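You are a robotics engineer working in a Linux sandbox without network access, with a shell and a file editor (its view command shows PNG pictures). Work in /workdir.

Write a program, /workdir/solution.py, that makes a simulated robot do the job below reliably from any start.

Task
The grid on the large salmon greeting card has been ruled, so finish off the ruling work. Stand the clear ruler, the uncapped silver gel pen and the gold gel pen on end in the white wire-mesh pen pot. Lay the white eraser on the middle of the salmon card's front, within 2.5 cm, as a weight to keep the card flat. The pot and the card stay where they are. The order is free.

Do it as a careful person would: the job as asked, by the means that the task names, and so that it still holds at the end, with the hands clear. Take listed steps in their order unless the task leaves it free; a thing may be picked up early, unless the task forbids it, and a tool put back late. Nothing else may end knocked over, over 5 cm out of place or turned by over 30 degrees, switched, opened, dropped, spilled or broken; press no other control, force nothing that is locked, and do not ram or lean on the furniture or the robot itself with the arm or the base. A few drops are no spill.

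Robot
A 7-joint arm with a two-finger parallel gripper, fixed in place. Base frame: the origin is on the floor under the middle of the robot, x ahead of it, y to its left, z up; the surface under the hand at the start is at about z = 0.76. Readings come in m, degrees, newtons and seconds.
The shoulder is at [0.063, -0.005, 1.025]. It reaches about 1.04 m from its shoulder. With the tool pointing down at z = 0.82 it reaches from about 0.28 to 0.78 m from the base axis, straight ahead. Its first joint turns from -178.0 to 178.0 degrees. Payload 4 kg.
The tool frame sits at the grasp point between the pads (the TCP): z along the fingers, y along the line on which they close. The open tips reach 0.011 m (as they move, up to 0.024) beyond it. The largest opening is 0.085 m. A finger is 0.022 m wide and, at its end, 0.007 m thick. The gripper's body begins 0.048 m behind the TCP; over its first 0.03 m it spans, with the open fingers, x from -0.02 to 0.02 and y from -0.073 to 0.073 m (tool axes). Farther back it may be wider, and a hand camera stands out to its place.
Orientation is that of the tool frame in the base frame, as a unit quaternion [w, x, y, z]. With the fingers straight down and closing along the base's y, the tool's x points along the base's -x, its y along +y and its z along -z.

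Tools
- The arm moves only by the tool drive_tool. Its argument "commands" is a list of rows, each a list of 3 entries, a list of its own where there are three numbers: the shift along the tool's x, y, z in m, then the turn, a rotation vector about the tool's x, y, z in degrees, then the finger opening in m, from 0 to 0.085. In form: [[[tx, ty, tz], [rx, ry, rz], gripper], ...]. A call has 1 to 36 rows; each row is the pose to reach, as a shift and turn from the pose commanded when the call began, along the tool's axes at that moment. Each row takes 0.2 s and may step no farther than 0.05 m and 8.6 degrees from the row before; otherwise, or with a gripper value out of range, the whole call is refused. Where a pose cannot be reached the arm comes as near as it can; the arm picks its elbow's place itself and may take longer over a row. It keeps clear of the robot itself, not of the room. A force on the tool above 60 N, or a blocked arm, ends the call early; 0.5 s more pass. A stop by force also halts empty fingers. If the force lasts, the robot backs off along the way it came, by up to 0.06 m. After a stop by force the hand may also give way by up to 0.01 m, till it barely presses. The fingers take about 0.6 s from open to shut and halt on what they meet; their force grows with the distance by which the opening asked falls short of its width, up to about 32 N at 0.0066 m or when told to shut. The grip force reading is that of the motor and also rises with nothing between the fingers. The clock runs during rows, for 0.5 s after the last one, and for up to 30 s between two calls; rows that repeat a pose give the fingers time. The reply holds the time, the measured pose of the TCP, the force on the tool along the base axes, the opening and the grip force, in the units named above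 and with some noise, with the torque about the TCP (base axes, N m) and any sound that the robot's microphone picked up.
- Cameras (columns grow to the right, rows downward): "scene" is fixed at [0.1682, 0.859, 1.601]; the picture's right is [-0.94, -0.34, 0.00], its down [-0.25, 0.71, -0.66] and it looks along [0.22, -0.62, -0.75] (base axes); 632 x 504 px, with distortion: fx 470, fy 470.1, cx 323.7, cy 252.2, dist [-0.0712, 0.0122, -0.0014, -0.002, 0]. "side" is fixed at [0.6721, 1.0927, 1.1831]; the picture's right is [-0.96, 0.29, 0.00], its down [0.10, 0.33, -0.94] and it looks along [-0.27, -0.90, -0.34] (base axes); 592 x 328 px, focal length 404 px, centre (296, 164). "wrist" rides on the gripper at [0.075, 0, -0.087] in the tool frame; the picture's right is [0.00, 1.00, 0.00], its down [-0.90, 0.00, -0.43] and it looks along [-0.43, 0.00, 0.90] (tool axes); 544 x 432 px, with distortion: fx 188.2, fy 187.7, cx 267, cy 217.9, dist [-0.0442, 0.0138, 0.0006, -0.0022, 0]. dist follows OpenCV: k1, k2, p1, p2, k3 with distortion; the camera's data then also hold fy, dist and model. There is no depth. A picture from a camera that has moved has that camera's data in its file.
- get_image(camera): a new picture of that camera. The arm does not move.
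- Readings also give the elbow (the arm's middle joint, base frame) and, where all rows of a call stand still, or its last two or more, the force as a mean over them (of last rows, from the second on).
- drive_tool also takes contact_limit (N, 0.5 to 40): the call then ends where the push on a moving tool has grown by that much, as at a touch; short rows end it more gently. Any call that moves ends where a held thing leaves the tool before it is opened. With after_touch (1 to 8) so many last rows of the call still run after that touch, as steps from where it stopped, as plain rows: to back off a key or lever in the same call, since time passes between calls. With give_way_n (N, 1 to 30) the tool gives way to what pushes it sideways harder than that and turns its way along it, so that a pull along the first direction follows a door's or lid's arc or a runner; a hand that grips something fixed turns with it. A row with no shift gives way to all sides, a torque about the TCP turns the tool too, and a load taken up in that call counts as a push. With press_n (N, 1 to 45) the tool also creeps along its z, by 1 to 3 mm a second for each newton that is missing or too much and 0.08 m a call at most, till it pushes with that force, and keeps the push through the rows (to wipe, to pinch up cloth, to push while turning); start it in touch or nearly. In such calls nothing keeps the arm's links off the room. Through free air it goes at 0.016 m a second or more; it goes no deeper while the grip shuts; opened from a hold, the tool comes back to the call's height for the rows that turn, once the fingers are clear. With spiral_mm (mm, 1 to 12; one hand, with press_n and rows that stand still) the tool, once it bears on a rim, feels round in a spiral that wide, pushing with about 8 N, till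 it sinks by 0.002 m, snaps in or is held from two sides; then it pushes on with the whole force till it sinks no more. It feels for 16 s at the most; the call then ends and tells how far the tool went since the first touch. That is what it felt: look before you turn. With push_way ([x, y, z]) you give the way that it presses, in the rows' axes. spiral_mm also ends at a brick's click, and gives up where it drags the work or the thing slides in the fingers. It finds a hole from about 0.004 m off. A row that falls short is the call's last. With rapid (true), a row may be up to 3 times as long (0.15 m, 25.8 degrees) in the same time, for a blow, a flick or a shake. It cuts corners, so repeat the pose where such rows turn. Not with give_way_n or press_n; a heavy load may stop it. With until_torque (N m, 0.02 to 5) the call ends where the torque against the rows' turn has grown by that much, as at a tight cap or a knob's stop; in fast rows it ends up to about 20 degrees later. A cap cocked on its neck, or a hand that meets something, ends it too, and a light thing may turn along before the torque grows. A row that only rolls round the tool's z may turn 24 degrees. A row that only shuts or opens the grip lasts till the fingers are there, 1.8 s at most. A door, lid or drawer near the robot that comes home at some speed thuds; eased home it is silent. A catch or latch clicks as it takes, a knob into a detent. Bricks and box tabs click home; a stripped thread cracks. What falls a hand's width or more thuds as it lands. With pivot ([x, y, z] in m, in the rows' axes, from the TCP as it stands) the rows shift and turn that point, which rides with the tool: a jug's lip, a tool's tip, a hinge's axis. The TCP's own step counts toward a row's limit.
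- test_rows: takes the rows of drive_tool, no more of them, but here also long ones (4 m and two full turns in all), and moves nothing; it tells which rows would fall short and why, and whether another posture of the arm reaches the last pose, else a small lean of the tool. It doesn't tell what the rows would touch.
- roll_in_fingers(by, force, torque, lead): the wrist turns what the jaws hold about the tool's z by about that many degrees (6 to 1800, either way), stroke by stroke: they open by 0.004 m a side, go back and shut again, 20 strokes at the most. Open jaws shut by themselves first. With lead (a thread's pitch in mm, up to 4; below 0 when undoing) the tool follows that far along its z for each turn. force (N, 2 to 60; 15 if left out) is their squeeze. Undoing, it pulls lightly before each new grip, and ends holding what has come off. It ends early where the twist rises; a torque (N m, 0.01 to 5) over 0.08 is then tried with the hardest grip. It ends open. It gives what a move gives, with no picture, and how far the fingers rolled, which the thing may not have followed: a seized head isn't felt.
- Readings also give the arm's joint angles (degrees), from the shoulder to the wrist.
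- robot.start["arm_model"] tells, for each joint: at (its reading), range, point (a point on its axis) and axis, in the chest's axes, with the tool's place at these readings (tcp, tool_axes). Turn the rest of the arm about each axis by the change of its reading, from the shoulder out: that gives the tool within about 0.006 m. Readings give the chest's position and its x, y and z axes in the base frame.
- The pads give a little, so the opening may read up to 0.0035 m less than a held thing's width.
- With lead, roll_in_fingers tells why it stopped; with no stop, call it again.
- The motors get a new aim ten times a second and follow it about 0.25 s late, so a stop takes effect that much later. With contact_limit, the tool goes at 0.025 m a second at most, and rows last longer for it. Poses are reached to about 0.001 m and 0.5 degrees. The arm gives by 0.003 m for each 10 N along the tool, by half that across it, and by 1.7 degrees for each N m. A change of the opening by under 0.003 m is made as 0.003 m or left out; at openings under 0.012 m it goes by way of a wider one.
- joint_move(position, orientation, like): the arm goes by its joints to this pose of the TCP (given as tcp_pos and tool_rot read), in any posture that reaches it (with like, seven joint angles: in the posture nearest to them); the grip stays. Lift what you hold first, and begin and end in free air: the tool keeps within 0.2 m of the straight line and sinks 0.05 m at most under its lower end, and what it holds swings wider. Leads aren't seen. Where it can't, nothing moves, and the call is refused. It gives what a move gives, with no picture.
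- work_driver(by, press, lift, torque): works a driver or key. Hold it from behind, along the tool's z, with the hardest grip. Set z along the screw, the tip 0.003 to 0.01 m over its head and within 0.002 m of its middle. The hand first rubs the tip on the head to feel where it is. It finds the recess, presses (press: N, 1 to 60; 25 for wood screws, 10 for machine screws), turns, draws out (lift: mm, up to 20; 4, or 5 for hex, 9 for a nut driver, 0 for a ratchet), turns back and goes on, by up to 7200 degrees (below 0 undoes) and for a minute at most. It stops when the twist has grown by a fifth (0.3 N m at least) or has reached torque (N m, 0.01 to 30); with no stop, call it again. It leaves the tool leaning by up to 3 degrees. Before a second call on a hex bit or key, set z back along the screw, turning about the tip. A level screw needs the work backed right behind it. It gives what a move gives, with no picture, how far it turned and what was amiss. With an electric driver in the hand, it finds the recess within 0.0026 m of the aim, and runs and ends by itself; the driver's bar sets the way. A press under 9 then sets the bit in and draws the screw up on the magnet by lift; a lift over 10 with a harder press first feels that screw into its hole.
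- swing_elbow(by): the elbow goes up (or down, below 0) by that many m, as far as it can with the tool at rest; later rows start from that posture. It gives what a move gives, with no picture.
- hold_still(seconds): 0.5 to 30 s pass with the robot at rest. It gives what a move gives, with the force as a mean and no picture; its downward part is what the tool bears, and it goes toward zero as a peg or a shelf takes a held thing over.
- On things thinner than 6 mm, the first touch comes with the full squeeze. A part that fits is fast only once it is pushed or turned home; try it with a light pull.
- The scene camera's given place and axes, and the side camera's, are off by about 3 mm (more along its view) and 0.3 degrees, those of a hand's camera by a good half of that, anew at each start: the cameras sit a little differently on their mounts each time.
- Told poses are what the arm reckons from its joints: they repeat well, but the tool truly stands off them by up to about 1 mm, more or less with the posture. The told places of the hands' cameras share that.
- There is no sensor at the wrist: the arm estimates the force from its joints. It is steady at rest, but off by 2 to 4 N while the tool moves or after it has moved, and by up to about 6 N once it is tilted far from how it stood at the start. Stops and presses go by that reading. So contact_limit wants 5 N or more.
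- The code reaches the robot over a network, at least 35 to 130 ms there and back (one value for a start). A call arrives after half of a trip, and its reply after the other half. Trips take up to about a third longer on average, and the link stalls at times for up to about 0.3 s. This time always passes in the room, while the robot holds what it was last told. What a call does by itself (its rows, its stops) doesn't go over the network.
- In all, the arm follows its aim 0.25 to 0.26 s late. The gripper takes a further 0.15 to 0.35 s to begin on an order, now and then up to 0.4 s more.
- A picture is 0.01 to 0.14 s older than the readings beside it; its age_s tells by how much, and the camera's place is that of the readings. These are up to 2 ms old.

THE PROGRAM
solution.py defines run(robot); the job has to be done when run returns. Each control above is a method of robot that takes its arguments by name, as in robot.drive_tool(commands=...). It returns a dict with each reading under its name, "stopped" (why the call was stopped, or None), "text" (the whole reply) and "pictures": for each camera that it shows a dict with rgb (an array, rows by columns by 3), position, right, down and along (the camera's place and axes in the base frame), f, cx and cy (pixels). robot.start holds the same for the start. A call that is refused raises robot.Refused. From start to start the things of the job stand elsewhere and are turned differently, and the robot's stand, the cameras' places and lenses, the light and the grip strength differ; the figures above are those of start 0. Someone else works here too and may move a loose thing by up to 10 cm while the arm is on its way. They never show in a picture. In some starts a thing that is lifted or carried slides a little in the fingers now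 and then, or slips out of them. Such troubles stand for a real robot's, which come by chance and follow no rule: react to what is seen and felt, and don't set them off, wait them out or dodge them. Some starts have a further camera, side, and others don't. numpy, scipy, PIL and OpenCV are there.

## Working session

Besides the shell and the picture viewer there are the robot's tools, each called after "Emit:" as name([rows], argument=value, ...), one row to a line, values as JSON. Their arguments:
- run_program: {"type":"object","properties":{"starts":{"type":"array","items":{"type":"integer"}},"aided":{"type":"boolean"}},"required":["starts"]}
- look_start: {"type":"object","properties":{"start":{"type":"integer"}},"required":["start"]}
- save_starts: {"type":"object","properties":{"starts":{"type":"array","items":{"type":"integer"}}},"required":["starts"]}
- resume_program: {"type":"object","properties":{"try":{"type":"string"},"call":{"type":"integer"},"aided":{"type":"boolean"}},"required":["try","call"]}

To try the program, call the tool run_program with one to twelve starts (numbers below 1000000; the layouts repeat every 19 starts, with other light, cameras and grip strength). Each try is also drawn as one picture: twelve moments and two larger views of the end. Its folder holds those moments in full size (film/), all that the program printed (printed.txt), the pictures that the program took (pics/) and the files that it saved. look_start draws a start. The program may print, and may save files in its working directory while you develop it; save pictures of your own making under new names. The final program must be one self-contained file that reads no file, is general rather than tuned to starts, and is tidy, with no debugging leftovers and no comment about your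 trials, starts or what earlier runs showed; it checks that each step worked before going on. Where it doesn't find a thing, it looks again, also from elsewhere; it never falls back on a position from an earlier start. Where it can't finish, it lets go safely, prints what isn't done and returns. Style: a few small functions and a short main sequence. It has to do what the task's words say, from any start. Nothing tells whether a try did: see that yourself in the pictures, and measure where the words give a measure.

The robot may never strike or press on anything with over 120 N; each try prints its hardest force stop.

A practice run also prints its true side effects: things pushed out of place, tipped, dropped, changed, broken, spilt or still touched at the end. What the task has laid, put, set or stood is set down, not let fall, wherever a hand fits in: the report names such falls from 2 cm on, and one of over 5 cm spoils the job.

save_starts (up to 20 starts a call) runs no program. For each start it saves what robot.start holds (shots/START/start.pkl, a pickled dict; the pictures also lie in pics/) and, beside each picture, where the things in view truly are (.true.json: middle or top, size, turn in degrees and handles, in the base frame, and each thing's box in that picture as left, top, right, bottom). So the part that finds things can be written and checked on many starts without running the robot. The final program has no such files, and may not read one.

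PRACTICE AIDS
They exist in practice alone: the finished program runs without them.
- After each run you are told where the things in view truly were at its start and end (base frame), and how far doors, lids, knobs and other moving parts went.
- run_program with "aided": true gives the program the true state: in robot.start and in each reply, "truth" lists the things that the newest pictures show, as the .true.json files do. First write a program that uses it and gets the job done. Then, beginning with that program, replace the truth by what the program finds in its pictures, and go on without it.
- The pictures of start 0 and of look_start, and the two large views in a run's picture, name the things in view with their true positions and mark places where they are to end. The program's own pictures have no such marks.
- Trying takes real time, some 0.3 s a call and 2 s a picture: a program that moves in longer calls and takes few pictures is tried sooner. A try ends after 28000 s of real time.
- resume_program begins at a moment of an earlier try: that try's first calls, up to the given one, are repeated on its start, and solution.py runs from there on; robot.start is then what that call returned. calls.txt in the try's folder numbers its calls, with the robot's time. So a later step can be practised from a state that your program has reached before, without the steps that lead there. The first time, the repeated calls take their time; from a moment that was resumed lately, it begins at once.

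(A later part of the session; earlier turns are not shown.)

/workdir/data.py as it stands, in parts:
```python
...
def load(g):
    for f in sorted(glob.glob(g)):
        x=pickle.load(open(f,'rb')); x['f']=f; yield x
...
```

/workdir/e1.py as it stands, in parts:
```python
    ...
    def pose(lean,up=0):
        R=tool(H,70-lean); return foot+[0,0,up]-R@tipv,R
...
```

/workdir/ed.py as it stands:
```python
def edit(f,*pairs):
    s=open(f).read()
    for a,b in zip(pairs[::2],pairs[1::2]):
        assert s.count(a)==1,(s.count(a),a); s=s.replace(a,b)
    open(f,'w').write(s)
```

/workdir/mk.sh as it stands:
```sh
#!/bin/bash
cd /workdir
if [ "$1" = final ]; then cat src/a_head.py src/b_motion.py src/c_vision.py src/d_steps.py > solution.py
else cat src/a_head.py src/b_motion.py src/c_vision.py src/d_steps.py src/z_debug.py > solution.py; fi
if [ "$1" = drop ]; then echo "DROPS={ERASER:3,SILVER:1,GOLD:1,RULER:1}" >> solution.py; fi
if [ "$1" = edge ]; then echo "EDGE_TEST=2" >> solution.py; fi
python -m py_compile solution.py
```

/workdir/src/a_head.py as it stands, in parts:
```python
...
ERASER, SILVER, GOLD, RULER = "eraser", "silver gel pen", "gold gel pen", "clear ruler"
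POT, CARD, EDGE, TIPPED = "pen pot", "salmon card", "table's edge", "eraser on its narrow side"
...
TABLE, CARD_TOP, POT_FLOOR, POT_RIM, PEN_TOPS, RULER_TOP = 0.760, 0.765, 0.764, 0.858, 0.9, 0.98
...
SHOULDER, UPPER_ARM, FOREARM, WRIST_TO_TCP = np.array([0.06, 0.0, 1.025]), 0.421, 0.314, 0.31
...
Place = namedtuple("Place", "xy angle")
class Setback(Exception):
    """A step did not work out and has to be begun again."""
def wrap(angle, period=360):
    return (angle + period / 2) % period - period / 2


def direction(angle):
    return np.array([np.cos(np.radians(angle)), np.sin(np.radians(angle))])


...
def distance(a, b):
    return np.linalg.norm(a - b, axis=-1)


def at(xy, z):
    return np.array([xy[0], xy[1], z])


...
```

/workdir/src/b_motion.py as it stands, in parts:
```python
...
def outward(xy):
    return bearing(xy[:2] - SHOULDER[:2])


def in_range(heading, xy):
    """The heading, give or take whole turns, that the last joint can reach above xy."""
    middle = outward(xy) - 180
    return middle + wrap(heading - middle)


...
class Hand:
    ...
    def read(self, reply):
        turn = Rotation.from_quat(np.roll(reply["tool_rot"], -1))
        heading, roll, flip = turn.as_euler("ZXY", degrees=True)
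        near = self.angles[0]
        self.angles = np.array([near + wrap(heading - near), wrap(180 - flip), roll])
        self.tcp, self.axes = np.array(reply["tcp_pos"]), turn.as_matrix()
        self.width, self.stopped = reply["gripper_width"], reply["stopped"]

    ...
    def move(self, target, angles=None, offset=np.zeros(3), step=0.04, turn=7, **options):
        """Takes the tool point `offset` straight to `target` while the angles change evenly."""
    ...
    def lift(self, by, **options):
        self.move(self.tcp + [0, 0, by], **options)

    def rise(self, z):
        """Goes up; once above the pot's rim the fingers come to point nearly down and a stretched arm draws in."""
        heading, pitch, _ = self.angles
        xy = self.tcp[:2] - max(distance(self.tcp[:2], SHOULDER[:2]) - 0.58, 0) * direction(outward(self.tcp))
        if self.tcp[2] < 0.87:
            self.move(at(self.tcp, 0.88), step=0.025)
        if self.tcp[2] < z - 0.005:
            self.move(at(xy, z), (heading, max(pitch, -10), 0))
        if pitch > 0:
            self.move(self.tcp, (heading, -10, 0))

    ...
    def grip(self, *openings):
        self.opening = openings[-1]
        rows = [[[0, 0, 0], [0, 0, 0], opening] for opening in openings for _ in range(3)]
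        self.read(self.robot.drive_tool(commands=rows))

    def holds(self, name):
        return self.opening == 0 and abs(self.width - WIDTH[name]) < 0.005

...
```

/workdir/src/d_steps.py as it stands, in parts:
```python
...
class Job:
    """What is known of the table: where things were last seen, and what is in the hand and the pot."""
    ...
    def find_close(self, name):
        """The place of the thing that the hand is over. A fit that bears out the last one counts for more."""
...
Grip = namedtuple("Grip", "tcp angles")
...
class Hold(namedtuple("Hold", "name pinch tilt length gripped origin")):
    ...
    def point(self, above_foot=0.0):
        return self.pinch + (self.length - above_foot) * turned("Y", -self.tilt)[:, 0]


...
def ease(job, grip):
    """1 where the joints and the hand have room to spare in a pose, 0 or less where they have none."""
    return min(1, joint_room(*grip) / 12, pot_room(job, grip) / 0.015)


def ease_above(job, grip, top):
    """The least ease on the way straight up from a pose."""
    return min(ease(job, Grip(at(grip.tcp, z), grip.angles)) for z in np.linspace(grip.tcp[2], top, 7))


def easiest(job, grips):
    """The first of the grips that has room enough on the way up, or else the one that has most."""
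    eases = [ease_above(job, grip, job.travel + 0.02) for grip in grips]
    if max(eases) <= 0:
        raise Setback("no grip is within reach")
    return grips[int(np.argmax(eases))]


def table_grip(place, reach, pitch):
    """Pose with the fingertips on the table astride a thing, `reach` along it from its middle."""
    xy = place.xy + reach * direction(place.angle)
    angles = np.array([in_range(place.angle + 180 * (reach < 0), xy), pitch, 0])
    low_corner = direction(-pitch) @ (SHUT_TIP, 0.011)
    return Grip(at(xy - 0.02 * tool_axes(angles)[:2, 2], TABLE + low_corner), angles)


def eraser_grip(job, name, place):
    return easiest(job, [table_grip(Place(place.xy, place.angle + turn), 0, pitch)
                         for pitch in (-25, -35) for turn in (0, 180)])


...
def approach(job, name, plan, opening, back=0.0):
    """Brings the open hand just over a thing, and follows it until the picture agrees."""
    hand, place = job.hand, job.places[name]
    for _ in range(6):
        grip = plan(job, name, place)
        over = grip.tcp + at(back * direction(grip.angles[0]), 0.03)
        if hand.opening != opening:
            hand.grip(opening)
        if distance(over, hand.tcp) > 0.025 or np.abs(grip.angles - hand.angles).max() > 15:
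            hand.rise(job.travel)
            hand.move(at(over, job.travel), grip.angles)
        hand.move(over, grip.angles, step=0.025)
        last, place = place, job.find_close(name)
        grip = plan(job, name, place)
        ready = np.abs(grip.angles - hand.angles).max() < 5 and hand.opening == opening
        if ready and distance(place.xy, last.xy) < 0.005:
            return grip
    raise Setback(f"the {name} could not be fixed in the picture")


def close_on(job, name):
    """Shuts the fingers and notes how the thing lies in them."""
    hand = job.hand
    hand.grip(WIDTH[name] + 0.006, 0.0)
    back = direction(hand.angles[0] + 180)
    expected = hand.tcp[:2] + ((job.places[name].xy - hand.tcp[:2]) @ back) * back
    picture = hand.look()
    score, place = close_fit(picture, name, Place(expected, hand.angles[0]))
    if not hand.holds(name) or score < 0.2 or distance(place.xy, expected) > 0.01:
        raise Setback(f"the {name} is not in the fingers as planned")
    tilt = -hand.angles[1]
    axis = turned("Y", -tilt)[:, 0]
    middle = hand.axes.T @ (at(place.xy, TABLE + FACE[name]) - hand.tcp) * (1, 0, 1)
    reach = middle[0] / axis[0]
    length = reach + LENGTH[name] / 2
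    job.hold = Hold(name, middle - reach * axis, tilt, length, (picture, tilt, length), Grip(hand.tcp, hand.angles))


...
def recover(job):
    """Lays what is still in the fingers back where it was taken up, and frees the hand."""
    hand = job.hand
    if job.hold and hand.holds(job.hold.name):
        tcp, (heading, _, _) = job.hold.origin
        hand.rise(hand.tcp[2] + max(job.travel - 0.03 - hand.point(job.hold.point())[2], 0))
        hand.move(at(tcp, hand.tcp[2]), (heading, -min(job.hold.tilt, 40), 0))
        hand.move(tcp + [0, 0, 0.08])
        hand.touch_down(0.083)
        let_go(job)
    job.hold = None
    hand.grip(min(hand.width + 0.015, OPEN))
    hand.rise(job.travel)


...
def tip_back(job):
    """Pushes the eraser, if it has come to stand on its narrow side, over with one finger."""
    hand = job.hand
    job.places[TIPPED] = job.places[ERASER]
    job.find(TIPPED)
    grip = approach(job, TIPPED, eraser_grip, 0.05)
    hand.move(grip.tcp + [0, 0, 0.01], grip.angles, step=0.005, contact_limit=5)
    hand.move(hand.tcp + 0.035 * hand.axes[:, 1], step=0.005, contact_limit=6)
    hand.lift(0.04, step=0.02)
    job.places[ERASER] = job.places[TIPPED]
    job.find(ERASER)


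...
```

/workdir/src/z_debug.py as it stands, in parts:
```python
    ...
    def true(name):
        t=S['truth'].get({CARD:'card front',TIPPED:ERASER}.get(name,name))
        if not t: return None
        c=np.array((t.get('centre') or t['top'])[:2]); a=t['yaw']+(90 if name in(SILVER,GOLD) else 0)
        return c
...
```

Emit:
run_program(starts=[21,23,112,26,30], aided=true)

```text
start 21: the program ran to its end; ended at 817 s after 406 calls; force stops 0; side effects: none; picture: runs/025_start21/film.png
truly, at the start (base frame, m): clear ruler middle [0.43, 0.326, 0.761], turned -6.0 degrees; pen pot middle [0.397, 0.044, 0.809], turned -50.0 degrees; silver gel pen middle [0.38, 0.23, 0.764], turned -90.0 degrees; gold gel pen middle [0.38, 0.4, 0.765], turned -90.0 degrees; eraser middle [0.376, 0.539, 0.766], turned -90.0 degrees; card front top [0.721, 0.3, 0.767], turned -90.0 degrees; glue stick cap middle [0.645, -0.025, 0.835], turned -90.0 degrees; blue note card middle [0.522, -0.005, 0.76], turned -85.0 degrees; green note card middle [0.53, 0.105, 0.76], turned -107.0 degrees; glue stick middle [0.645, -0.025, 0.801], turned -90.0 degrees; red paint pan middle [0.49, -0.1, 0.766], turned -90.0 degrees; blue paint pan middle [0.498, -0.153, 0.766], turned -90.0 degrees; art brush middle [0.55, -0.16, 0.765], turned 86.0 degrees; grey pen cap middle [0.671, 0.116, 0.765], turned 60.0 degrees; green finished card cover middle [0.862, -0.065, 1.13], turned to 55.0 degrees (shut 1.0, open 178.0); white card offcut middle [0.695, 0.135, 0.76], turned -15.0 degrees
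truly, at the end (base frame, m): clear ruler middle [0.43, 0.326, 0.761], turned -6.0 degrees; pen pot middle [0.397, 0.044, 0.809], turned -50.0 degrees; silver gel pen middle [0.38, 0.23, 0.764], turned -90.0 degrees; gold gel pen middle [0.38, 0.4, 0.765], turned -90.0 degrees; eraser middle [0.666, 0.341, 0.771], turned 48.0 degrees; card front top [0.73, 0.295, 0.768], turned -87.0 degrees; glue stick cap middle [0.645, -0.025, 0.835], turned -90.0 degrees; glue stick middle [0.645, -0.025, 0.801], turned -90.0 degrees; grey pen cap middle [0.671, 0.116, 0.765], turned 60.0 degrees; green note card middle [0.53, 0.105, 0.76], turned -107.0 degrees; blue note card middle [0.522, -0.005, 0.76], turned -85.0 degrees; white card offcut middle [0.695, 0.135, 0.76], turned -15.0 degrees; green pen cap middle [0.752, 0.033, 0.766], turned 89.0 degrees; blue stick-on gem middle [0.726, -0.021, 0.763], turned -90.0 degrees; pink pen cap middle [0.777, 0.081, 0.766], turned 84.0 degrees; gold stick-on gem middle [0.726, -0.049, 0.763], turned -90.0 degrees
truly, parts that move: green finished card cover turns from 1 (shut) to 178 (open) degrees: 55 at the start, 55 to 55 on the way, 55 at the end; heat tool switch slides from 0 (shut) to 13 (open) mm: 0 at the start, 0 to 0 on the way, 0 at the end; card cover turns from 0 (shut) to 178 (open) degrees: 4.9 at the start, 4.9 to 5.3 on the way, 5.3 at the end; green ink pad lid turns from 0 (shut) to 115 (open) degrees: -0 at the start, -0 to -0 on the way, -0 at the end; embossing press lever turns from 0 (shut) to 50 (open) degrees: -0 at the start, -0 to -0 on the way, -0 at the end
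Setback: the eraser was not found.
Setback: the eraser was not found.
Setback: the eraser was not found.
Setback: the eraser was not found.
Setback: the eraser was not found.
Setback: the eraser was not found.
Setback: the eraser was not found.
Setback: the eraser was not found.
Setback: the eraser was not found.
Setback: the eraser was not found.
Setback: the eraser was not found.
Setback: the eraser was not found.
Setback: the eraser was not found.
Setback: the eraser was not found.
Setback: the eraser was not found.
Setback: the eraser was not found.
Not done: the eraser could not be put in place.
t 817.3 pictures 154

start 23: the program ran to its end; ended at 781 s after 397 calls; force stops 0; side effects: none; picture: runs/025_start23/film.png
truly, at the start (base frame, m): clear ruler middle [0.326, 0.339, 0.761], turned 2.0 degrees; pen pot middle [0.42, 0.068, 0.809], turned 143.0 degrees; silver gel pen middle [0.43, 0.28, 0.764], turned -90.0 degrees; gold gel pen middle [0.43, 0.45, 0.765], turned -90.0 degrees; eraser middle [0.453, 0.576, 0.766], turned -90.0 degrees; card front top [0.771, 0.351, 0.767], turned -90.0 degrees; green note card middle [0.58, 0.155, 0.76], turned -107.0 degrees; blue note card middle [0.572, 0.045, 0.76], turned -85.0 degrees; glue stick cap middle [0.695, 0.025, 0.835], turned -90.0 degrees; red paint pan middle [0.54, -0.05, 0.766], turned -90.0 degrees; glue stick middle [0.695, 0.025, 0.801], turned -90.0 degrees; gold pen cap middle [0.483, 0.449, 0.766], turned -90.0 degrees; grey pen cap middle [0.721, 0.166, 0.765], turned 60.0 degrees; blue paint pan middle [0.548, -0.103, 0.766], turned -90.0 degrees
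truly, at the end (base frame, m): clear ruler middle [0.326, 0.339, 0.761], turned 2.0 degrees; pen pot middle [0.42, 0.068, 0.809], turned 143.0 degrees; silver gel pen middle [0.43, 0.28, 0.764], turned -90.0 degrees; gold gel pen middle [0.43, 0.45, 0.765], turned -90.0 degrees; eraser middle [0.659, 0.274, 0.771], turned 42.0 degrees; card front top [0.771, 0.351, 0.767], turned -90.0 degrees; glue stick cap middle [0.695, 0.025, 0.835], turned -90.0 degrees; glue stick middle [0.695, 0.025, 0.801], turned -90.0 degrees; blue note card middle [0.572, 0.045, 0.76], turned -85.0 degrees; red paint pan middle [0.54, -0.05, 0.766], turned -90.0 degrees; art brush middle [0.6, -0.11, 0.765], turned 86.0 degrees; blue paint pan middle [0.548, -0.103, 0.766], turned -90.0 degrees; green note card middle [0.58, 0.155, 0.76], turned -107.0 degrees; blue stick-on gem middle [0.776, 0.029, 0.763], turned -90.0 degrees; gold stick-on gem middle [0.776, 0.001, 0.763], turned -90.0 degrees; grey pen cap middle [0.721, 0.166, 0.765], turned 60.0 degrees
truly, parts that move: heat tool switch slides from 0 (shut) to 13 (open) mm: 0 at the start, 0 to 0 on the way, 0 at the end; card cover turns from 0 (shut) to 178 (open) degrees: 4.9 at the start, 4.9 to 4.9 on the way, 4.9 at the end; embossing press lever turns from 0 (shut) to 50 (open) degrees: -0 at the start, -0 to -0 on the way, -0 at the end
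Setback: the eraser was not found.
Setback: the eraser was not found.
Setback: the eraser was not found.
Setback: the eraser was not found.
Setback: the eraser was not found.
Setback: the eraser was not found.
Setback: the eraser was not found.
Setback: the eraser was not found.
Setback: the eraser was not found.
Setback: the eraser was not found.
Setback: the eraser was not found.
Setback: the eraser was not found.
Setback: the eraser was not found.
Setback: the eraser was not found.
Setback: the eraser was not found.
Setback: the eraser was not found.
Not done: the eraser could not be put in place.
t 781.4 pictures 149

start 112: the program ran to its end; ended at 498 s after 251 calls; force stops 0; side effects: none; picture: runs/025_start112/film.png
truly, at the start (base frame, m): clear ruler middle [0.279, 0.378, 0.761], turned -96.0 degrees; pen pot middle [0.467, 0.264, 0.809], turned -173.0 degrees; silver gel pen middle [0.43, 0.18, 0.764], turned -90.0 degrees; gold gel pen middle [0.43, 0.35, 0.765], turned -90.0 degrees; eraser middle [0.496, 0.478, 0.766], turned -90.0 degrees; card front top [0.771, 0.25, 0.767], turned -90.0 degrees; glue stick cap middle [0.695, -0.075, 0.835], turned -90.0 degrees; red paint pan middle [0.54, -0.15, 0.766], turned -90.0 degrees; blue note card middle [0.572, -0.055, 0.76], turned -85.0 degrees; blue paint pan middle [0.548, -0.203, 0.766], turned -90.0 degrees; glue stick middle [0.695, -0.075, 0.801], turned -90.0 degrees; art brush middle [0.6, -0.21, 0.765], turned 86.0 degrees; green note card middle [0.58, 0.055, 0.76], turned -107.0 degrees; green paint pan middle [0.537, -0.275, 0.766], turned -90.0 degrees
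truly, at the end (base frame, m): clear ruler middle [0.279, 0.378, 0.761], turned -96.0 degrees; pen pot middle [0.467, 0.264, 0.809], turned -173.0 degrees; silver gel pen middle [0.43, 0.18, 0.764], turned -90.0 degrees; gold gel pen middle [0.43, 0.35, 0.765], turned -90.0 degrees; eraser middle [0.586, 0.381, 0.771], turned 38.0 degrees; card front top [0.771, 0.25, 0.767], turned -90.0 degrees; green note card middle [0.58, 0.055, 0.76], turned -107.0 degrees; gold pen cap middle [0.483, 0.349, 0.766], turned -90.0 degrees; grey pen cap middle [0.721, 0.066, 0.765], turned 60.0 degrees; white card offcut middle [0.745, 0.085, 0.76], turned -15.0 degrees; card cover middle [0.771, 0.25, 0.767], turned to 4.9 degrees (shut 0.0, open 178.0); salmon greeting card middle [0.77, 0.25, 0.76], turned -90.0 degrees; glue stick cap middle [0.695, -0.075, 0.835], turned -90.0 degrees; blue note card middle [0.572, -0.055, 0.76], turned -85.0 degrees; glue stick middle [0.695, -0.075, 0.801], turned -90.0 degrees; rubber stamp middle [0.685, 0.44, 0.793], turned -66.0 degrees
truly, parts that move: heat tool switch slides from 0 (shut) to 13 (open) mm: 0 at the start, 0 to 0 on the way, 0 at the end; card cover turns from 0 (shut) to 178 (open) degrees: 4.9 at the start, 4.9 to 4.9 on the way, 4.9 at the end; embossing press lever turns from 0 (shut) to 50 (open) degrees: -0 at the start, -0 to -0 on the way, -0 at the end
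Setback: the eraser was not found.
Setback: the eraser was not found.
Setback: the eraser was not found.
Setback: no grip is within reach.
Setback: the eraser was not found.
Setback: the eraser was not found.
Setback: the eraser was not found.
Setback: no grip is within reach.
Setback: the eraser was not found.
Setback: no grip is within reach.
Setback: the eraser was not found.
Setback: no grip is within reach.
Setback: the eraser was not found.
Setback: no grip is within reach.
Setback: the eraser was not found.
Setback: no grip is within reach.
Not done: the eraser could not be put in place.
t 497.6 pictures 101

start 26: the program ran to its end; ended at 788 s after 406 calls; force stops 0; side effects: none; picture: runs/025_start26/film.png
truly, at the start (base frame, m): clear ruler middle [0.313, 0.345, 0.761], turned 1.0 degrees; pen pot middle [0.353, 0.009, 0.809], turned -77.0 degrees; silver gel pen middle [0.38, 0.28, 0.764], turned -90.0 degrees; gold gel pen middle [0.38, 0.45, 0.765], turned -90.0 degrees; eraser middle [0.43, 0.58, 0.766], turned -90.0 degrees; card front top [0.721, 0.35, 0.767], turned -90.0 degrees
truly, at the end (base frame, m): clear ruler middle [0.313, 0.345, 0.761], turned 1.0 degrees; pen pot middle [0.353, 0.009, 0.809], turned -77.0 degrees; silver gel pen middle [0.38, 0.28, 0.764], turned -90.0 degrees; gold gel pen middle [0.38, 0.45, 0.765], turned -90.0 degrees; eraser middle [0.659, 0.287, 0.771], turned 66.0 degrees; card front top [0.767, 0.338, 0.768], turned -69.0 degrees; glue stick cap middle [0.645, 0.025, 0.835], turned -90.0 degrees; glue stick middle [0.645, 0.025, 0.801], turned -90.0 degrees; blue note card middle [0.522, 0.045, 0.76], turned -85.0 degrees; blue stick-on gem middle [0.726, 0.029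, 0.763], turned -90.0 degrees; green finished card cover middle [0.862, -0.015, 1.13], turned to 55.0 degrees (shut 1.0, open 178.0); gold stick-on gem middle [0.726, 0.001, 0.763], turned -90.0 degrees; red paint pan middle [0.49, -0.05, 0.766], turned -90.0 degrees; art brush middle [0.55, -0.11, 0.765], turned 86.0 degrees; green note card middle [0.53, 0.155, 0.76], turned -107.0 degrees; grey pen cap middle [0.671, 0.166, 0.765], turned 60.0 degrees
truly, parts that move: heat tool switch slides from 0 (shut) to 13 (open) mm: 0 at the start, 0 to 0 on the way, 0 at the end; card cover turns from 0 (shut) to 178 (open) degrees: 4.9 at the start, 4.9 to 6.1 on the way, 6.1 at the end; embossing press lever turns from 0 (shut) to 50 (open) degrees: -0 at the start, -0 to -0 on the way, -0 at the end; green finished card cover turns from 1 (shut) to 178 (open) degrees: 55 at the start, 55 to 55 on the way, 55 at the end
Setback: the eraser was not found.
Setback: the eraser was not found.
Setback: the eraser was not found.
Setback: the eraser was not found.
Setback: the eraser was not found.
Setback: the eraser was not found.
Setback: the eraser was not found.
Setback: the eraser was not found.
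Setback: the eraser was not found.
Setback: the eraser was not found.
Setback: the eraser was not found.
Setback: the eraser was not found.
Setback: the eraser was not found.
Setback: the eraser was not found.
Setback: the eraser was not found.
Setback: the eraser was not found.
Not done: the eraser could not be put in place.
t 788.4 pictures 154

start 30: the program ran to its end; ended at 808 s after 404 calls; force stops 0; side effects: none; picture: runs/025_start30/film.png
truly, at the start (base frame, m): clear ruler middle [0.313, 0.247, 0.761], turned -170.0 degrees; pen pot middle [0.404, 0.076, 0.809], turned -141.0 degrees; silver gel pen middle [0.38, 0.18, 0.764], turned -90.0 degrees; gold gel pen middle [0.38, 0.35, 0.765], turned -90.0 degrees; eraser middle [0.375, 0.459, 0.766], turned -90.0 degrees; card front top [0.721, 0.25, 0.767], turned -90.0 degrees; red paint pan middle [0.49, -0.15, 0.766], turned -90.0 degrees; glue stick cap middle [0.645, -0.075, 0.835], turned -90.0 degrees; blue note card middle [0.522, -0.055, 0.76], turned -85.0 degrees; blue paint pan middle [0.498, -0.203, 0.766], turned -90.0 degrees; green note card middle [0.53, 0.055, 0.76], turned -107.0 degrees; glue stick middle [0.645, -0.075, 0.801], turned -90.0 degrees; art brush middle [0.55, -0.21, 0.765], turned 86.0 degrees
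truly, at the end (base frame, m): clear ruler middle [0.313, 0.247, 0.761], turned -170.0 degrees; pen pot middle [0.404, 0.076, 0.809], turned -141.0 degrees; silver gel pen middle [0.38, 0.18, 0.764], turned -90.0 degrees; gold gel pen middle [0.38, 0.35, 0.765], turned -90.0 degrees; eraser middle [0.667, 0.256, 0.771], turned 54.0 degrees; card front top [0.749, 0.235, 0.768], turned -82.0 degrees; glue stick cap middle [0.645, -0.075, 0.835], turned -90.0 degrees; glue stick middle [0.645, -0.075, 0.801], turned -90.0 degrees; grey pen cap middle [0.671, 0.066, 0.765], turned 60.0 degrees; green note card middle [0.53, 0.055, 0.76], turned -107.0 degrees; blue note card middle [0.522, -0.055, 0.76], turned -85.0 degrees; white card offcut middle [0.695, 0.085, 0.76], turned -15.0 degrees; green pen cap middle [0.752, -0.017, 0.766], turned 89.0 degrees; blue stick-on gem middle [0.726, -0.071, 0.763], turned -90.0 degrees; gold stick-on gem middle [0.726, -0.099, 0.763], turned -90.0 degrees; green finished card cover middle [0.862, -0.115, 1.13], turned to 55.0 degrees (shut 1.0, open 178.0)
truly, parts that move: heat tool switch slides from 0 (shut) to 13 (open) mm: 0 at the start, 0 to 0 on the way, 0 at the end; card cover turns from 0 (shut) to 178 (open) degrees: 4.9 at the start, 4.9 to 5.4 on the way, 5.4 at the end; embossing press lever turns from 0 (shut) to 50 (open) degrees: -0 at the start, -0 to -0 on the way, -0 at the end; green ink pad lid turns from 0 (shut) to 115 (open) degrees: -0 at the start, -0 to -0 on the way, -0 at the end; green finished card cover turns from 1 (shut) to 178 (open) degrees: 55 at the start, 55 to 55 on the way, 55 at the end
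Setback: the eraser was not found.
Setback: the eraser was not found.
Setback: the eraser was not found.
Setback: the eraser was not found.
Setback: the eraser was not found.
Setback: the eraser was not found.
Setback: the eraser was not found.
Setback: the eraser was not found.
Setback: the eraser was not found.
Setback: the eraser was not found.
Setback: the eraser was not found.
Setback: the eraser was not found.
Setback: the eraser was not found.
Setback: the eraser was not found.
Setback: the eraser was not found.
Setback: the eraser was not found.
Not done: the eraser could not be put in place.
t 807.7 pictures 151
```

```bash
cd /workdir && grep -h "narrow" runs/025_start*/log.txt | awk '{print $1,$8,$9,$10}' | grep -v "0.3 " | awk '{print $NF}' | sort -n | sed -n '1,3p;$p'; for s in 21 112; do grep -h "narrow" runs/025_start$s/log.txt | head -4; done
PYTHONPATH=. python - <<'E'
from ed import edit
edit('src/d_steps.py',
'''    grip = approach(job, TIPPED, eraser_grip, 0.05)
    hand.move(grip.tcp + [0, 0, 0.01], grip.angles, step=0.005, contact_limit=5)
    hand.move(hand.tcp + 0.035 * hand.axes[:, 1], step=0.005, contact_limit=6)
''','''    grip = approach(job, TIPPED, eraser_grip, 0.036)
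    hand.move(grip.tcp + [0, 0, 0.006], grip.angles, step=0.005, contact_limit=5)
    hand.move(hand.tcp + 0.03 * hand.axes[:, 1] + [0, 0, 0.018], step=0.005, contact_limit=6)
''')
E
cat > t27.py <<'E'
import sys,json
exec(''.join(open(f'src/{f}.py').read() for f in('a_head','b_motion','c_vision','d_steps')))
LAY=[]
for s in range(19):
    t={x['name']:x for x in json.load(open(f'shots/{s}/pics/000_scene.true.json'))['things']}
    e=np.array(t[ERASER]['centre'][:2]); ex=0.05*(t[SILVER]['centre'][0]>0.4)
    LAY.append((np.array(t[POT]['centre'][:2]),e,np.array([0.721+ex,t[SILVER]['centre'][1]+0.07])))
rng=np.random.default_rng(0)
for pitches in((-25,-35),(-25,-35,-12),(-25,-35,-12,-45),(-25,-35,-12,-45,-55),(-25,-35,-12,0,-45)):
    rng=np.random.default_rng(0); bad=[]
    for i in range(380):
        pot,e,card=LAY[i%19]; j=Job.__new__(Job); j.places={POT:Place(pot,0)}; j.standing=[]; j.hold=None
        before=card-0.12*direction(outward(card)); u=rng.uniform(-0.3,1.3)
        xy=(e+np.clip(u,0,1)*(before-e)+max(u-1,0)/0.3*(card-before))+rng.normal(0,0.025,2); a=rng.uniform(0,180)
        try: easiest(j,[table_grip(Place(xy,a+t),0,p) for p in pitches for t in(0,180)])
        except Setback: bad.append((i%19,xy.round(2).tolist(),round(wrap(a-outward(xy),180))))
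    print(pitches,len(bad),bad[:6])
E
python t27.py; ./mk.sh edge
```

```text
0.267]
0.276]
0.286]
0.74
fit 16 eraser on its narrow side reach 0.12 0.65 [0.558 0.406] 60 err [-2.  1.]
find_close 17 eraser on its narrow side 0.71 [0.56  0.406] 60 moved [2. 0.] err [-0.  1.]
fit 17 eraser on its narrow side reach 0.12 0.71 [0.56  0.406] 60 err [-0.  1.]
fit 33 eraser on its narrow side reach 0.12 0.64 [0.571 0.398] 60 err [-2.  1.]
fit 16 eraser on its narrow side reach 0.12 0.57 [0.563 0.404] 38 err [-3.  0.]
find_close 17 eraser on its narrow side 0.61 [0.565 0.404] 37 moved [2. 0.] err [-1.  0.]
fit 17 eraser on its narrow side reach 0.12 0.60 [0.565 0.404] 37 err [-1.  0.]
fit 33 eraser on its narrow side reach 0.12 0.58 [0.573 0.391] 37 err [-3. -1.]
(-25, -35) 15 [(9, [0.55, 0.4], 25), (4, [0.79, 0.38], -49), (9, [0.55, 0.32], -36), (10, [0.72, 0.29], 82), (17, [0.57, 0.35], 0), (6, [0.8, 0.26], 84)]
(-25, -35, -12) 8 [(4, [0.79, 0.38], -49), (10, [0.72, 0.29], 82), (17, [0.57, 0.35], 0), (6, [0.8, 0.26], 84), (1, [0.47, 0.58], -88), (4, [0.61, 0.47], -85)]
(-25, -35, -12, -45) 7 [(10, [0.72, 0.29], 82), (17, [0.57, 0.35], 0), (6, [0.8, 0.26], 84), (1, [0.47, 0.58], -88), (4, [0.61, 0.47], -85), (0, [0.39, 0.61], 90)]
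(-25, -35, -12, -45, -55) 7 [(10, [0.72, 0.29], 82), (17, [0.57, 0.35], 0), (6, [0.8, 0.26], 84), (1, [0.47, 0.58], -88), (4, [0.61, 0.47], -85), (0, [0.39, 0.61], 90)]
(-25, -35, -12, 0, -45) 6 [(10, [0.72, 0.29], 82), (6, [0.8, 0.26], 84), (1, [0.47, 0.58], -88), (4, [0.61, 0.47], -85), (0, [0.39, 0.61], 90), (16, [0.72, 0.25], 82)]
```

Emit:
run_program(starts=[21,26], aided=true)

```text
start 21: the program ran to its end; ended at 429 s after 218 calls; force stops 0; side effects: none; picture: runs/026_start21/film.png
truly, at the start (base frame, m): clear ruler middle [0.43, 0.326, 0.761], turned -6.0 degrees; pen pot middle [0.397, 0.044, 0.809], turned -50.0 degrees; silver gel pen middle [0.38, 0.23, 0.764], turned -90.0 degrees; gold gel pen middle [0.38, 0.4, 0.765], turned -90.0 degrees; eraser middle [0.376, 0.539, 0.766], turned -90.0 degrees; card front top [0.721, 0.3, 0.767], turned -90.0 degrees; glue stick cap middle [0.645, -0.025, 0.835], turned -90.0 degrees; blue note card middle [0.522, -0.005, 0.76], turned -85.0 degrees; green note card middle [0.53, 0.105, 0.76], turned -107.0 degrees; glue stick middle [0.645, -0.025, 0.801], turned -90.0 degrees; red paint pan middle [0.49, -0.1, 0.766], turned -90.0 degrees; blue paint pan middle [0.498, -0.153, 0.766], turned -90.0 degrees; art brush middle [0.55, -0.16, 0.765], turned 86.0 degrees; grey pen cap middle [0.671, 0.116, 0.765], turned 60.0 degrees; green finished card cover middle [0.862, -0.065, 1.13], turned to 55.0 degrees (shut 1.0, open 178.0); white card offcut middle [0.695, 0.135, 0.76], turned -15.0 degrees
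truly, at the end (base frame, m): clear ruler middle [0.43, 0.326, 0.761], turned -6.0 degrees; pen pot middle [0.397, 0.044, 0.809], turned -50.0 degrees; silver gel pen middle [0.38, 0.23, 0.764], turned -90.0 degrees; gold gel pen middle [0.38, 0.4, 0.765], turned -90.0 degrees; eraser middle [0.722, 0.299, 0.767], turned 24.0 degrees; card front top [0.722, 0.3, 0.761], turned -90.0 degrees; glue stick cap middle [0.645, -0.025, 0.835], turned -90.0 degrees; glue stick middle [0.645, -0.025, 0.801], turned -90.0 degrees; grey pen cap middle [0.671, 0.116, 0.765], turned 60.0 degrees; green note card middle [0.53, 0.105, 0.76], turned -107.0 degrees; blue note card middle [0.522, -0.005, 0.76], turned -85.0 degrees; white card offcut middle [0.695, 0.135, 0.76], turned -15.0 degrees; green pen cap middle [0.752, 0.033, 0.766], turned 89.0 degrees; blue stick-on gem middle [0.726, -0.021, 0.763], turned -90.0 degrees; pink pen cap middle [0.777, 0.081, 0.766], turned 84.0 degrees; gold stick-on gem middle [0.726, -0.049, 0.763], turned -90.0 degrees
truly, parts that move: green finished card cover turns from 1 (shut) to 178 (open) degrees: 55 at the start, 55 to 55 on the way, 55 at the end; heat tool switch slides from 0 (shut) to 13 (open) mm: 0 at the start, 0 to 0 on the way, 0 at the end; card cover turns from 0 (shut) to 178 (open) degrees: 4.9 at the start, -0 to 4.9 on the way, 0.4 at the end; green ink pad lid turns from 0 (shut) to 115 (open) degrees: -0 at the start, -0 to -0 on the way, -0 at the end; embossing press lever turns from 0 (shut) to 50 (open) degrees: -0 at the start, -0 to -0 on the way, -0 at the end
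Setback: the eraser was not found.
Setback: the eraser was not found.
Setback: the eraser was not found.
Setback: the eraser was not found.
Setback: the eraser was not found.
Setback: the eraser was not found.
Setback: the eraser was not found.
Done.
t 428.5 pictures 74

start 26: the program ran to its end; ended at 587 s after 316 calls; force stops 0; side effects: none; picture: runs/026_start26/film.png
truly, at the start (base frame, m): clear ruler middle [0.313, 0.345, 0.761], turned 1.0 degrees; pen pot middle [0.353, 0.009, 0.809], turned -77.0 degrees; silver gel pen middle [0.38, 0.28, 0.764], turned -90.0 degrees; gold gel pen middle [0.38, 0.45, 0.765], turned -90.0 degrees; eraser middle [0.43, 0.58, 0.766], turned -90.0 degrees; card front top [0.721, 0.35, 0.767], turned -90.0 degrees
truly, at the end (base frame, m): clear ruler middle [0.313, 0.345, 0.761], turned 1.0 degrees; pen pot middle [0.353, 0.009, 0.809], turned -77.0 degrees; silver gel pen middle [0.38, 0.28, 0.764], turned -90.0 degrees; gold gel pen middle [0.38, 0.45, 0.765], turned -90.0 degrees; eraser middle [0.725, 0.349, 0.767], turned 28.0 degrees; card front top [0.722, 0.35, 0.761], turned -90.0 degrees; card cover middle [0.721, 0.35, 0.761], turned to 0.3 degrees (shut 0.0, open 178.0); salmon greeting card middle [0.72, 0.35, 0.76], turned -90.0 degrees; grey pen cap middle [0.671, 0.166, 0.765], turned 60.0 degrees; white card offcut middle [0.695, 0.185, 0.76], turned -15.0 degrees; green note card middle [0.53, 0.155, 0.76], turned -107.0 degrees; glue stick cap middle [0.645, 0.025, 0.835], turned -90.0 degrees; white pen cap middle [0.799, 0.159, 0.766], turned 93.0 degrees; pink pen cap middle [0.777, 0.131, 0.766], turned 84.0 degrees; gold pen cap middle [0.433, 0.449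, 0.766], turned -90.0 degrees; rubber stamp middle [0.635, 0.54, 0.793], turned -66.0 degrees
truly, parts that move: heat tool switch slides from 0 (shut) to 13 (open) mm: 0 at the start, 0 to 0 on the way, 0 at the end; card cover turns from 0 (shut) to 178 (open) degrees: 4.9 at the start, -0 to 4.9 on the way, 0.3 at the end; embossing press lever turns from 0 (shut) to 50 (open) degrees: -0 at the start, -0 to -0 on the way, -0 at the end; green finished card cover turns from 1 (shut) to 178 (open) degrees: 55 at the start, 55 to 55 on the way, 55 at the end
Setback: the eraser was not found.
Setback: the eraser was not found.
Setback: the eraser was not found.
Setback: the eraser was not found.
Setback: the eraser was not found.
Setback: the eraser was not found.
Setback: the eraser was not found.
Setback: the eraser was not found.
Setback: the eraser was not found.
Setback: the eraser was not found.
Setback: the eraser was not found.
Done.
t 587.1 pictures 111
```

```bash
cd /workdir && grep -A5 "find_close.*narrow" runs/026_start21/log.txt | grep -v "^fit" | cut -c1-200 | head -24; python - <<'E'
import pickle,glob
for f in sorted(glob.glob('/workdir/runs/026_start21/p*find_close.pkl')):
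    d=pickle.load(open(f,'rb')); t=d['truth']['eraser']; print(f[-40:],t['centre'],t['yaw'],d['angles'].round())
print(t)
E
```

```text
find_close 17 eraser on its narrow side 0.71 [0.586 0.397] 58 moved [3. 0.] err [0. 1.]
      drive_tool 5 129.3 [0.5816, 0.3893, 0.7918] [33.8, 48.8, 3.7, 88.0, -33.8, 24.4, 55.1] [1.6, 1.0, -2.2] 0.036 0.0  
      drive_tool 8 131.5 [0.6066, 0.3737, 0.8101] [32.3, 48.3, 6.0, 84.5, -34.0, 29.5, 56.5] [1.0, 2.4, -3.5] 0.0364 0.0  
      drive_tool 3 132.7 [0.6069, 0.3733, 0.8504] [33.5, 44.9, 8.2, 83.0, -31.9, 34.4, 53.4] [1.1, -0.8, -2.6] 0.036 0.1  
      drive_tool 2 133.7 [0.6066, 0.3734, 0.8794] [34.2, 42.5, 9.5, 81.5, -30.3, 38.2, 51.1] [-0.6, 0.6, -2.1] 0.0364 0.1  
--
find_close 34 eraser on its narrow side 0.72 [0.59  0.394] 62 moved [1. 0.] err [0. 1.]
      drive_tool 5 218.7 [0.5868, 0.3869, 0.7917] [32.1, 49.4, 3.4, 86.6, -35.9, 26.7, 61.7] [1.7, -0.4, -1.4] 0.0364 0.1  
      drive_tool 8 220.9 [0.6128, 0.3726, 0.8104] [30.1, 49.2, 4.7, 82.4, -34.2, 31.8, 61.1] [-1.3, 1.8, -1.2] 0.0364 0.0  
      drive_tool 3 222.1 [0.6125, 0.3727, 0.8507] [31.2, 45.7, 6.5, 81.0, -32.2, 36.5, 58.0] [0.8, 1.8, -2.5] 0.0364 0.0  
      drive_tool 2 223.0 [0.6129, 0.3726, 0.8798] [31.8, 43.5, 7.7, 79.4, -30.7, 40.2, 55.7] [0.6, 2.6, -2.3] 0.0364 0.1  
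--
find_close 51 eraser on its narrow side 0.72 [0.596 0.39 ] 66 moved [1. 0.] err [0. 1.]
      drive_tool 5 294.7 [0.5924, 0.3834, 0.7914] [30.5, 50.3, 2.9, 84.4, -35.6, 29.7, 66.0] [-1.0, 1.2, -1.8] 0.0356 0.2  
      drive_tool 8 296.9 [0.6201, 0.3707, 0.8097] [28.7, 50.5, 4.3, 79.5, -33.9, 35.1, 65.1] [0.5, 0.3, -2.5] 0.0356 0.0  
      drive_tool 3 298.1 [0.6197, 0.3709, 0.8501] [29.6, 47.0, 5.9, 78.1, -31.9, 39.6, 62.0] [0.6, -0.3, -2.5] 0.0356 0.0  
      drive_tool 2 299.1 [0.6201, 0.371, 0.8799] [30.1, 44.8, 6.9, 76.4, -30.5, 43.3, 59.7] [0.1, -0.1, -2.5] 0.0356 0.0  
--
find_close 68 eraser on its narrow side 0.64 [0.606 0.386] 72 moved [1. 0.] err [0. 1.]
      drive_tool 5 374.4 [0.603, 0.3784, 0.7909] [27.3, 52.0, 1.2, 80.6, -34.2, 34.1, 71.7] [1.8, 1.3, -1.4] 0.0364 0.0  
      drive_tool 7 376.4 [0.6317, 0.3691, 0.8087] [25.9, 52.7, 2.6, 74.6, -32.5, 39.8, 70.3] [0.5, -0.8, -1.4] 0.0364 0.1  
      drive_tool 3 377.6 [0.631, 0.3694, 0.8489] [26.6, 49.4, 3.7, 73.2, -30.8, 44.2, 67.3] [0.6, 1.1, -1.4] 0.0364 0.0  
      drive_tool 2 378.6 [0.6321, 0.3693, 0.8801] [27.5, 47.2, 5.7, 71.3, -30.6, 48.4, 65.8] [0.5, 1.8, -2.1] 0.0364 0.0  
026_start21/p007_approach-find_close.pkl [0.376, 0.539, 0.766] -90.0 [-180.  -45.    0.]
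026_start21/p017_approach-find_close.pkl [0.586, 0.396, 0.771] 58.0 [-121.  -25.   -0.]
026_start21/p034_approach-find_close.pkl [0.59, 0.393, 0.771] 62.0 [-118.  -25.    0.]
026_start21/p051_approach-find_close.pkl [0.596, 0.389, 0.771] 66.0 [-113.  -25.   -0.]
026_start21/p068_approach-find_close.pkl [0.606, 0.385, 0.771] 72.0 [-108.  -25.    0.]
026_start21/p070_approach-find_close.pkl [0.625, 0.38, 0.766] 74.0 [-105.  -25.   -0.]
{'name': 'eraser', 'centre': [0.625, 0.38, 0.766], 'size': [0.062, 0.022, 0.012], 'yaw': 74.0, 'tilt': 0, 'foot_top_z': [0.76, 0.772]}
```

```bash
cd /workdir && PYTHONPATH=. python - <<'E'
from ed import edit
edit('src/b_motion.py',
'''def in_range(heading, xy):''','''def drawn_in(xy, z):
    """The point at height z above xy, or nearer the shoulder where the arm would be stretched."""
    return at(xy[:2] - max(distance(xy[:2], SHOULDER[:2]) - 0.58, 0) * direction(outward(xy)), z)


def in_range(heading, xy):''',
'''        xy = self.tcp[:2] - max(distance(self.tcp[:2], SHOULDER[:2]) - 0.58, 0) * direction(outward(self.tcp))
''','',
'self.move(at(xy, z), (heading, max(pitch, -10), 0))','self.move(drawn_in(self.tcp, z), (heading, max(pitch, -10), 0))',
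'''"""Goes up; once above the pot's rim the fingers come to point nearly down and a stretched arm draws in."""''',
'''"""Goes up; once above the pot's rim the fingers come to point nearly down."""''')
edit('src/d_steps.py',
'''    """The least ease on the way straight up from a pose."""
    return min(ease(job, Grip(at(grip.tcp, z), grip.angles)) for z in np.linspace(grip.tcp[2], top, 7))
''','''    """The least ease on the way up from a pose."""
    return min(ease(job, Grip(tcp, grip.angles)) for tcp in np.linspace(grip.tcp, drawn_in(grip.tcp, top), 7))
''',
'for pitch in (-25, -35) for turn in (0, 180)','for pitch in (-25, -35, -12) for turn in (0, 180)',
'hand.move(at(over, job.travel), grip.angles)','hand.move(drawn_in(over, job.travel), grip.angles)',
'''    close_on(job, name)
    hand.move(at(hand.tcp, job.travel), step=0.025)
''','''    close_on(job, name)
    hand.lift(0.01)
    hand.move(drawn_in(hand.tcp, job.travel), step=0.025)
''',
'hand.move(at(tcp, hand.tcp[2]), (heading','hand.move(drawn_in(tcp, hand.tcp[2]), (heading',
'''    """Pushes the eraser, if it has come to stand on its narrow side, over with one finger."""''',
'''    """Rolls the eraser, if it has come to stand on its narrow side, back onto its face."""''',
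'''    hand.move(grip.tcp + [0, 0, 0.006], grip.angles, step=0.005, contact_limit=5)
    hand.move(hand.tcp + 0.03 * hand.axes[:, 1] + [0, 0, 0.018], step=0.005, contact_limit=6)
    hand.lift(0.04, step=0.02)
''','''    hand.move(grip.tcp + [0, 0, 0.01], grip.angles, step=0.005, contact_limit=5)
    hand.grip(0.018, 0.0)
    if not hand.holds(TIPPED):
        raise Setback(f"the {TIPPED} is not in the fingers")
    base = hand.axes.T @ (at(job.places[TIPPED].xy, TABLE) - hand.tcp) * (1, 0, 1)
    rolled = easiest(job, [Grip(hand.tcp, hand.angles + (0, 0, roll)) for roll in (-42, 42)])
    hand.move(hand.point(base) + [0, 0, 0.005], rolled.angles, base, turn=4)
    hand.grip(0.02)
    hand.move(hand.point([0, 0, -0.04]), step=0.005)
''')
E
python t27.py | head -2; ./mk.sh edge
```

```text
(-25, -35) 8 [(9, [0.55, 0.4], 25), (9, [0.55, 0.32], -36), (17, [0.57, 0.35], 0), (6, [0.8, 0.26], 84), (9, [0.58, 0.38], -14), (9, [0.56, 0.38], -30)]
(-25, -35, -12) 1 [(6, [0.8, 0.26], 84)]
```

Emit:
run_program(starts=[21,26,112], aided=true)

```text
start 21: the program ran to its end; ended at 199 s after 89 calls; force stops 0; side effects: none; picture: runs/027_start21/film.png
truly, at the start (base frame, m): clear ruler middle [0.43, 0.326, 0.761], turned -6.0 degrees; pen pot middle [0.397, 0.044, 0.809], turned -50.0 degrees; silver gel pen middle [0.38, 0.23, 0.764], turned -90.0 degrees; gold gel pen middle [0.38, 0.4, 0.765], turned -90.0 degrees; eraser middle [0.376, 0.539, 0.766], turned -90.0 degrees; card front top [0.721, 0.3, 0.767], turned -90.0 degrees; glue stick cap middle [0.645, -0.025, 0.835], turned -90.0 degrees; blue note card middle [0.522, -0.005, 0.76], turned -85.0 degrees; green note card middle [0.53, 0.105, 0.76], turned -107.0 degrees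; glue stick middle [0.645, -0.025, 0.801], turned -90.0 degrees; red paint pan middle [0.49, -0.1, 0.766], turned -90.0 degrees; blue paint pan middle [0.498, -0.153, 0.766], turned -90.0 degrees; art brush middle [0.55, -0.16, 0.765], turned 86.0 degrees; grey pen cap middle [0.671, 0.116, 0.765], turned 60.0 degrees; green finished card cover middle [0.862, -0.065, 1.13], turned to 55.0 degrees (shut 1.0, open 178.0); white card offcut middle [0.695, 0.135, 0.76], turned -15.0 degrees
truly, at the end (base frame, m): clear ruler middle [0.43, 0.326, 0.761], turned -6.0 degrees; pen pot middle [0.397, 0.044, 0.809], turned -50.0 degrees; silver gel pen middle [0.38, 0.23, 0.764], turned -90.0 degrees; gold gel pen middle [0.38, 0.4, 0.765], turned -90.0 degrees; eraser middle [0.726, 0.299, 0.767], turned 24.0 degrees; card front top [0.721, 0.3, 0.761], turned -90.0 degrees; glue stick cap middle [0.645, -0.025, 0.835], turned -90.0 degrees; glue stick middle [0.645, -0.025, 0.801], turned -90.0 degrees; grey pen cap middle [0.671, 0.116, 0.765], turned 60.0 degrees; green note card middle [0.53, 0.105, 0.76], turned -107.0 degrees; blue note card middle [0.522, -0.005, 0.76], turned -85.0 degrees; white card offcut middle [0.695, 0.135, 0.76], turned -15.0 degrees; green pen cap middle [0.752, 0.033, 0.766], turned 89.0 degrees; blue stick-on gem middle [0.726, -0.021, 0.763], turned -90.0 degrees; pink pen cap middle [0.777, 0.081, 0.766], turned 84.0 degrees; gold stick-on gem middle [0.726, -0.049, 0.763], turned -90.0 degrees
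truly, parts that move: green finished card cover turns from 1 (shut) to 178 (open) degrees: 55 at the start, 55 to 55 on the way, 55 at the end; heat tool switch slides from 0 (shut) to 13 (open) mm: 0 at the start, 0 to 0 on the way, 0 at the end; card cover turns from 0 (shut) to 178 (open) degrees: 4.9 at the start, -0 to 4.9 on the way, 0.4 at the end; green ink pad lid turns from 0 (shut) to 115 (open) degrees: -0 at the start, -0 to -0 on the way, -0 at the end; embossing press lever turns from 0 (shut) to 50 (open) degrees: -0 at the start, -0 to -0 on the way, -0 at the end
Setback: the eraser was not found.
Done.
t 199.1 pictures 23

start 26: the program ran to its end; ended at 280 s after 135 calls; force stops 0; side effects: none; picture: runs/027_start26/film.png
truly, at the start (base frame, m): clear ruler middle [0.313, 0.345, 0.761], turned 1.0 degrees; pen pot middle [0.353, 0.009, 0.809], turned -77.0 degrees; silver gel pen middle [0.38, 0.28, 0.764], turned -90.0 degrees; gold gel pen middle [0.38, 0.45, 0.765], turned -90.0 degrees; eraser middle [0.43, 0.58, 0.766], turned -90.0 degrees; card front top [0.721, 0.35, 0.767], turned -90.0 degrees
truly, at the end (base frame, m): clear ruler middle [0.313, 0.345, 0.761], turned 1.0 degrees; pen pot middle [0.353, 0.009, 0.809], turned -77.0 degrees; silver gel pen middle [0.38, 0.28, 0.764], turned -90.0 degrees; gold gel pen middle [0.379, 0.452, 0.765], turned -90.0 degrees; eraser middle [0.726, 0.349, 0.767], turned 28.0 degrees; card front top [0.722, 0.35, 0.761], turned -90.0 degrees; glue stick cap middle [0.645, 0.025, 0.835], turned -90.0 degrees; glue stick middle [0.645, 0.025, 0.801], turned -90.0 degrees; green note card middle [0.53, 0.155, 0.76], turned -107.0 degrees; grey pen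 cap middle [0.671, 0.166, 0.765], turned 60.0 degrees; blue note card middle [0.522, 0.045, 0.76], turned -85.0 degrees; white card offcut middle [0.695, 0.185, 0.76], turned -15.0 degrees; green pen cap middle [0.752, 0.083, 0.766], turned 89.0 degrees; blue stick-on gem middle [0.726, 0.029, 0.763], turned -90.0 degrees; gold stick-on gem middle [0.726, 0.001, 0.763], turned -90.0 degrees; pink pen cap middle [0.777, 0.131, 0.766], turned 84.0 degrees
truly, parts that move: heat tool switch slides from 0 (shut) to 13 (open) mm: 0 at the start, 0 to 0 on the way, 0 at the end; card cover turns from 0 (shut) to 178 (open) degrees: 4.9 at the start, -0 to 4.9 on the way, 0.3 at the end; embossing press lever turns from 0 (shut) to 50 (open) degrees: -0 at the start, -0 to -0 on the way, -0 at the end
Setback: the eraser was not found.
Setback: the eraser is not in the fingers as planned.
Setback: the eraser is not in the fingers as planned.
Done.
t 279.7 pictures 33

start 112: the program ran to its end; ended at 196 s after 88 calls; force stops 0; side effects: none; picture: runs/027_start112/film.png
truly, at the start (base frame, m): clear ruler middle [0.279, 0.378, 0.761], turned -96.0 degrees; pen pot middle [0.467, 0.264, 0.809], turned -173.0 degrees; silver gel pen middle [0.43, 0.18, 0.764], turned -90.0 degrees; gold gel pen middle [0.43, 0.35, 0.765], turned -90.0 degrees; eraser middle [0.496, 0.478, 0.766], turned -90.0 degrees; card front top [0.771, 0.25, 0.767], turned -90.0 degrees; glue stick cap middle [0.695, -0.075, 0.835], turned -90.0 degrees; red paint pan middle [0.54, -0.15, 0.766], turned -90.0 degrees; blue note card middle [0.572, -0.055, 0.76], turned -85.0 degrees; blue paint pan middle [0.548, -0.203, 0.766], turned -90.0 degrees; glue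 stick middle [0.695, -0.075, 0.801], turned -90.0 degrees; art brush middle [0.6, -0.21, 0.765], turned 86.0 degrees; green note card middle [0.58, 0.055, 0.76], turned -107.0 degrees; green paint pan middle [0.537, -0.275, 0.766], turned -90.0 degrees
truly, at the end (base frame, m): clear ruler middle [0.279, 0.378, 0.761], turned -96.0 degrees; pen pot middle [0.467, 0.264, 0.809], turned -173.0 degrees; silver gel pen middle [0.43, 0.18, 0.764], turned -90.0 degrees; gold gel pen middle [0.43, 0.35, 0.765], turned -90.0 degrees; eraser middle [0.773, 0.248, 0.767], turned 19.0 degrees; card front top [0.772, 0.25, 0.761], turned -90.0 degrees; glue stick cap middle [0.695, -0.075, 0.835], turned -90.0 degrees; green note card middle [0.58, 0.055, 0.76], turned -107.0 degrees; glue stick middle [0.695, -0.075, 0.801], turned -90.0 degrees; blue note card middle [0.572, -0.055, 0.76], turned -85.0 degrees; grey pen cap middle [0.721, 0.066, 0.765], turned 60.0 degrees; white card offcut middle [0.745, 0.085, 0.76], turned -15.0 degrees; red paint pan middle [0.54, -0.15, 0.766], turned -90.0 degrees; green pen cap middle [0.802, -0.017, 0.766], turned 89.0 degrees; blue stick-on gem middle [0.776, -0.071, 0.763], turned -90.0 degrees; gold stick-on gem middle [0.776, -0.099, 0.763], turned -90.0 degrees
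truly, parts that move: heat tool switch slides from 0 (shut) to 13 (open) mm: 0 at the start, 0 to 0 on the way, 0 at the end; card cover turns from 0 (shut) to 178 (open) degrees: 4.9 at the start, -0 to 4.9 on the way, 0.3 at the end; embossing press lever turns from 0 (shut) to 50 (open) degrees: -0 at the start, -0 to -0 on the way, -0 at the end
Setback: the eraser was not found.
Done.
t 195.7 pictures 23
```

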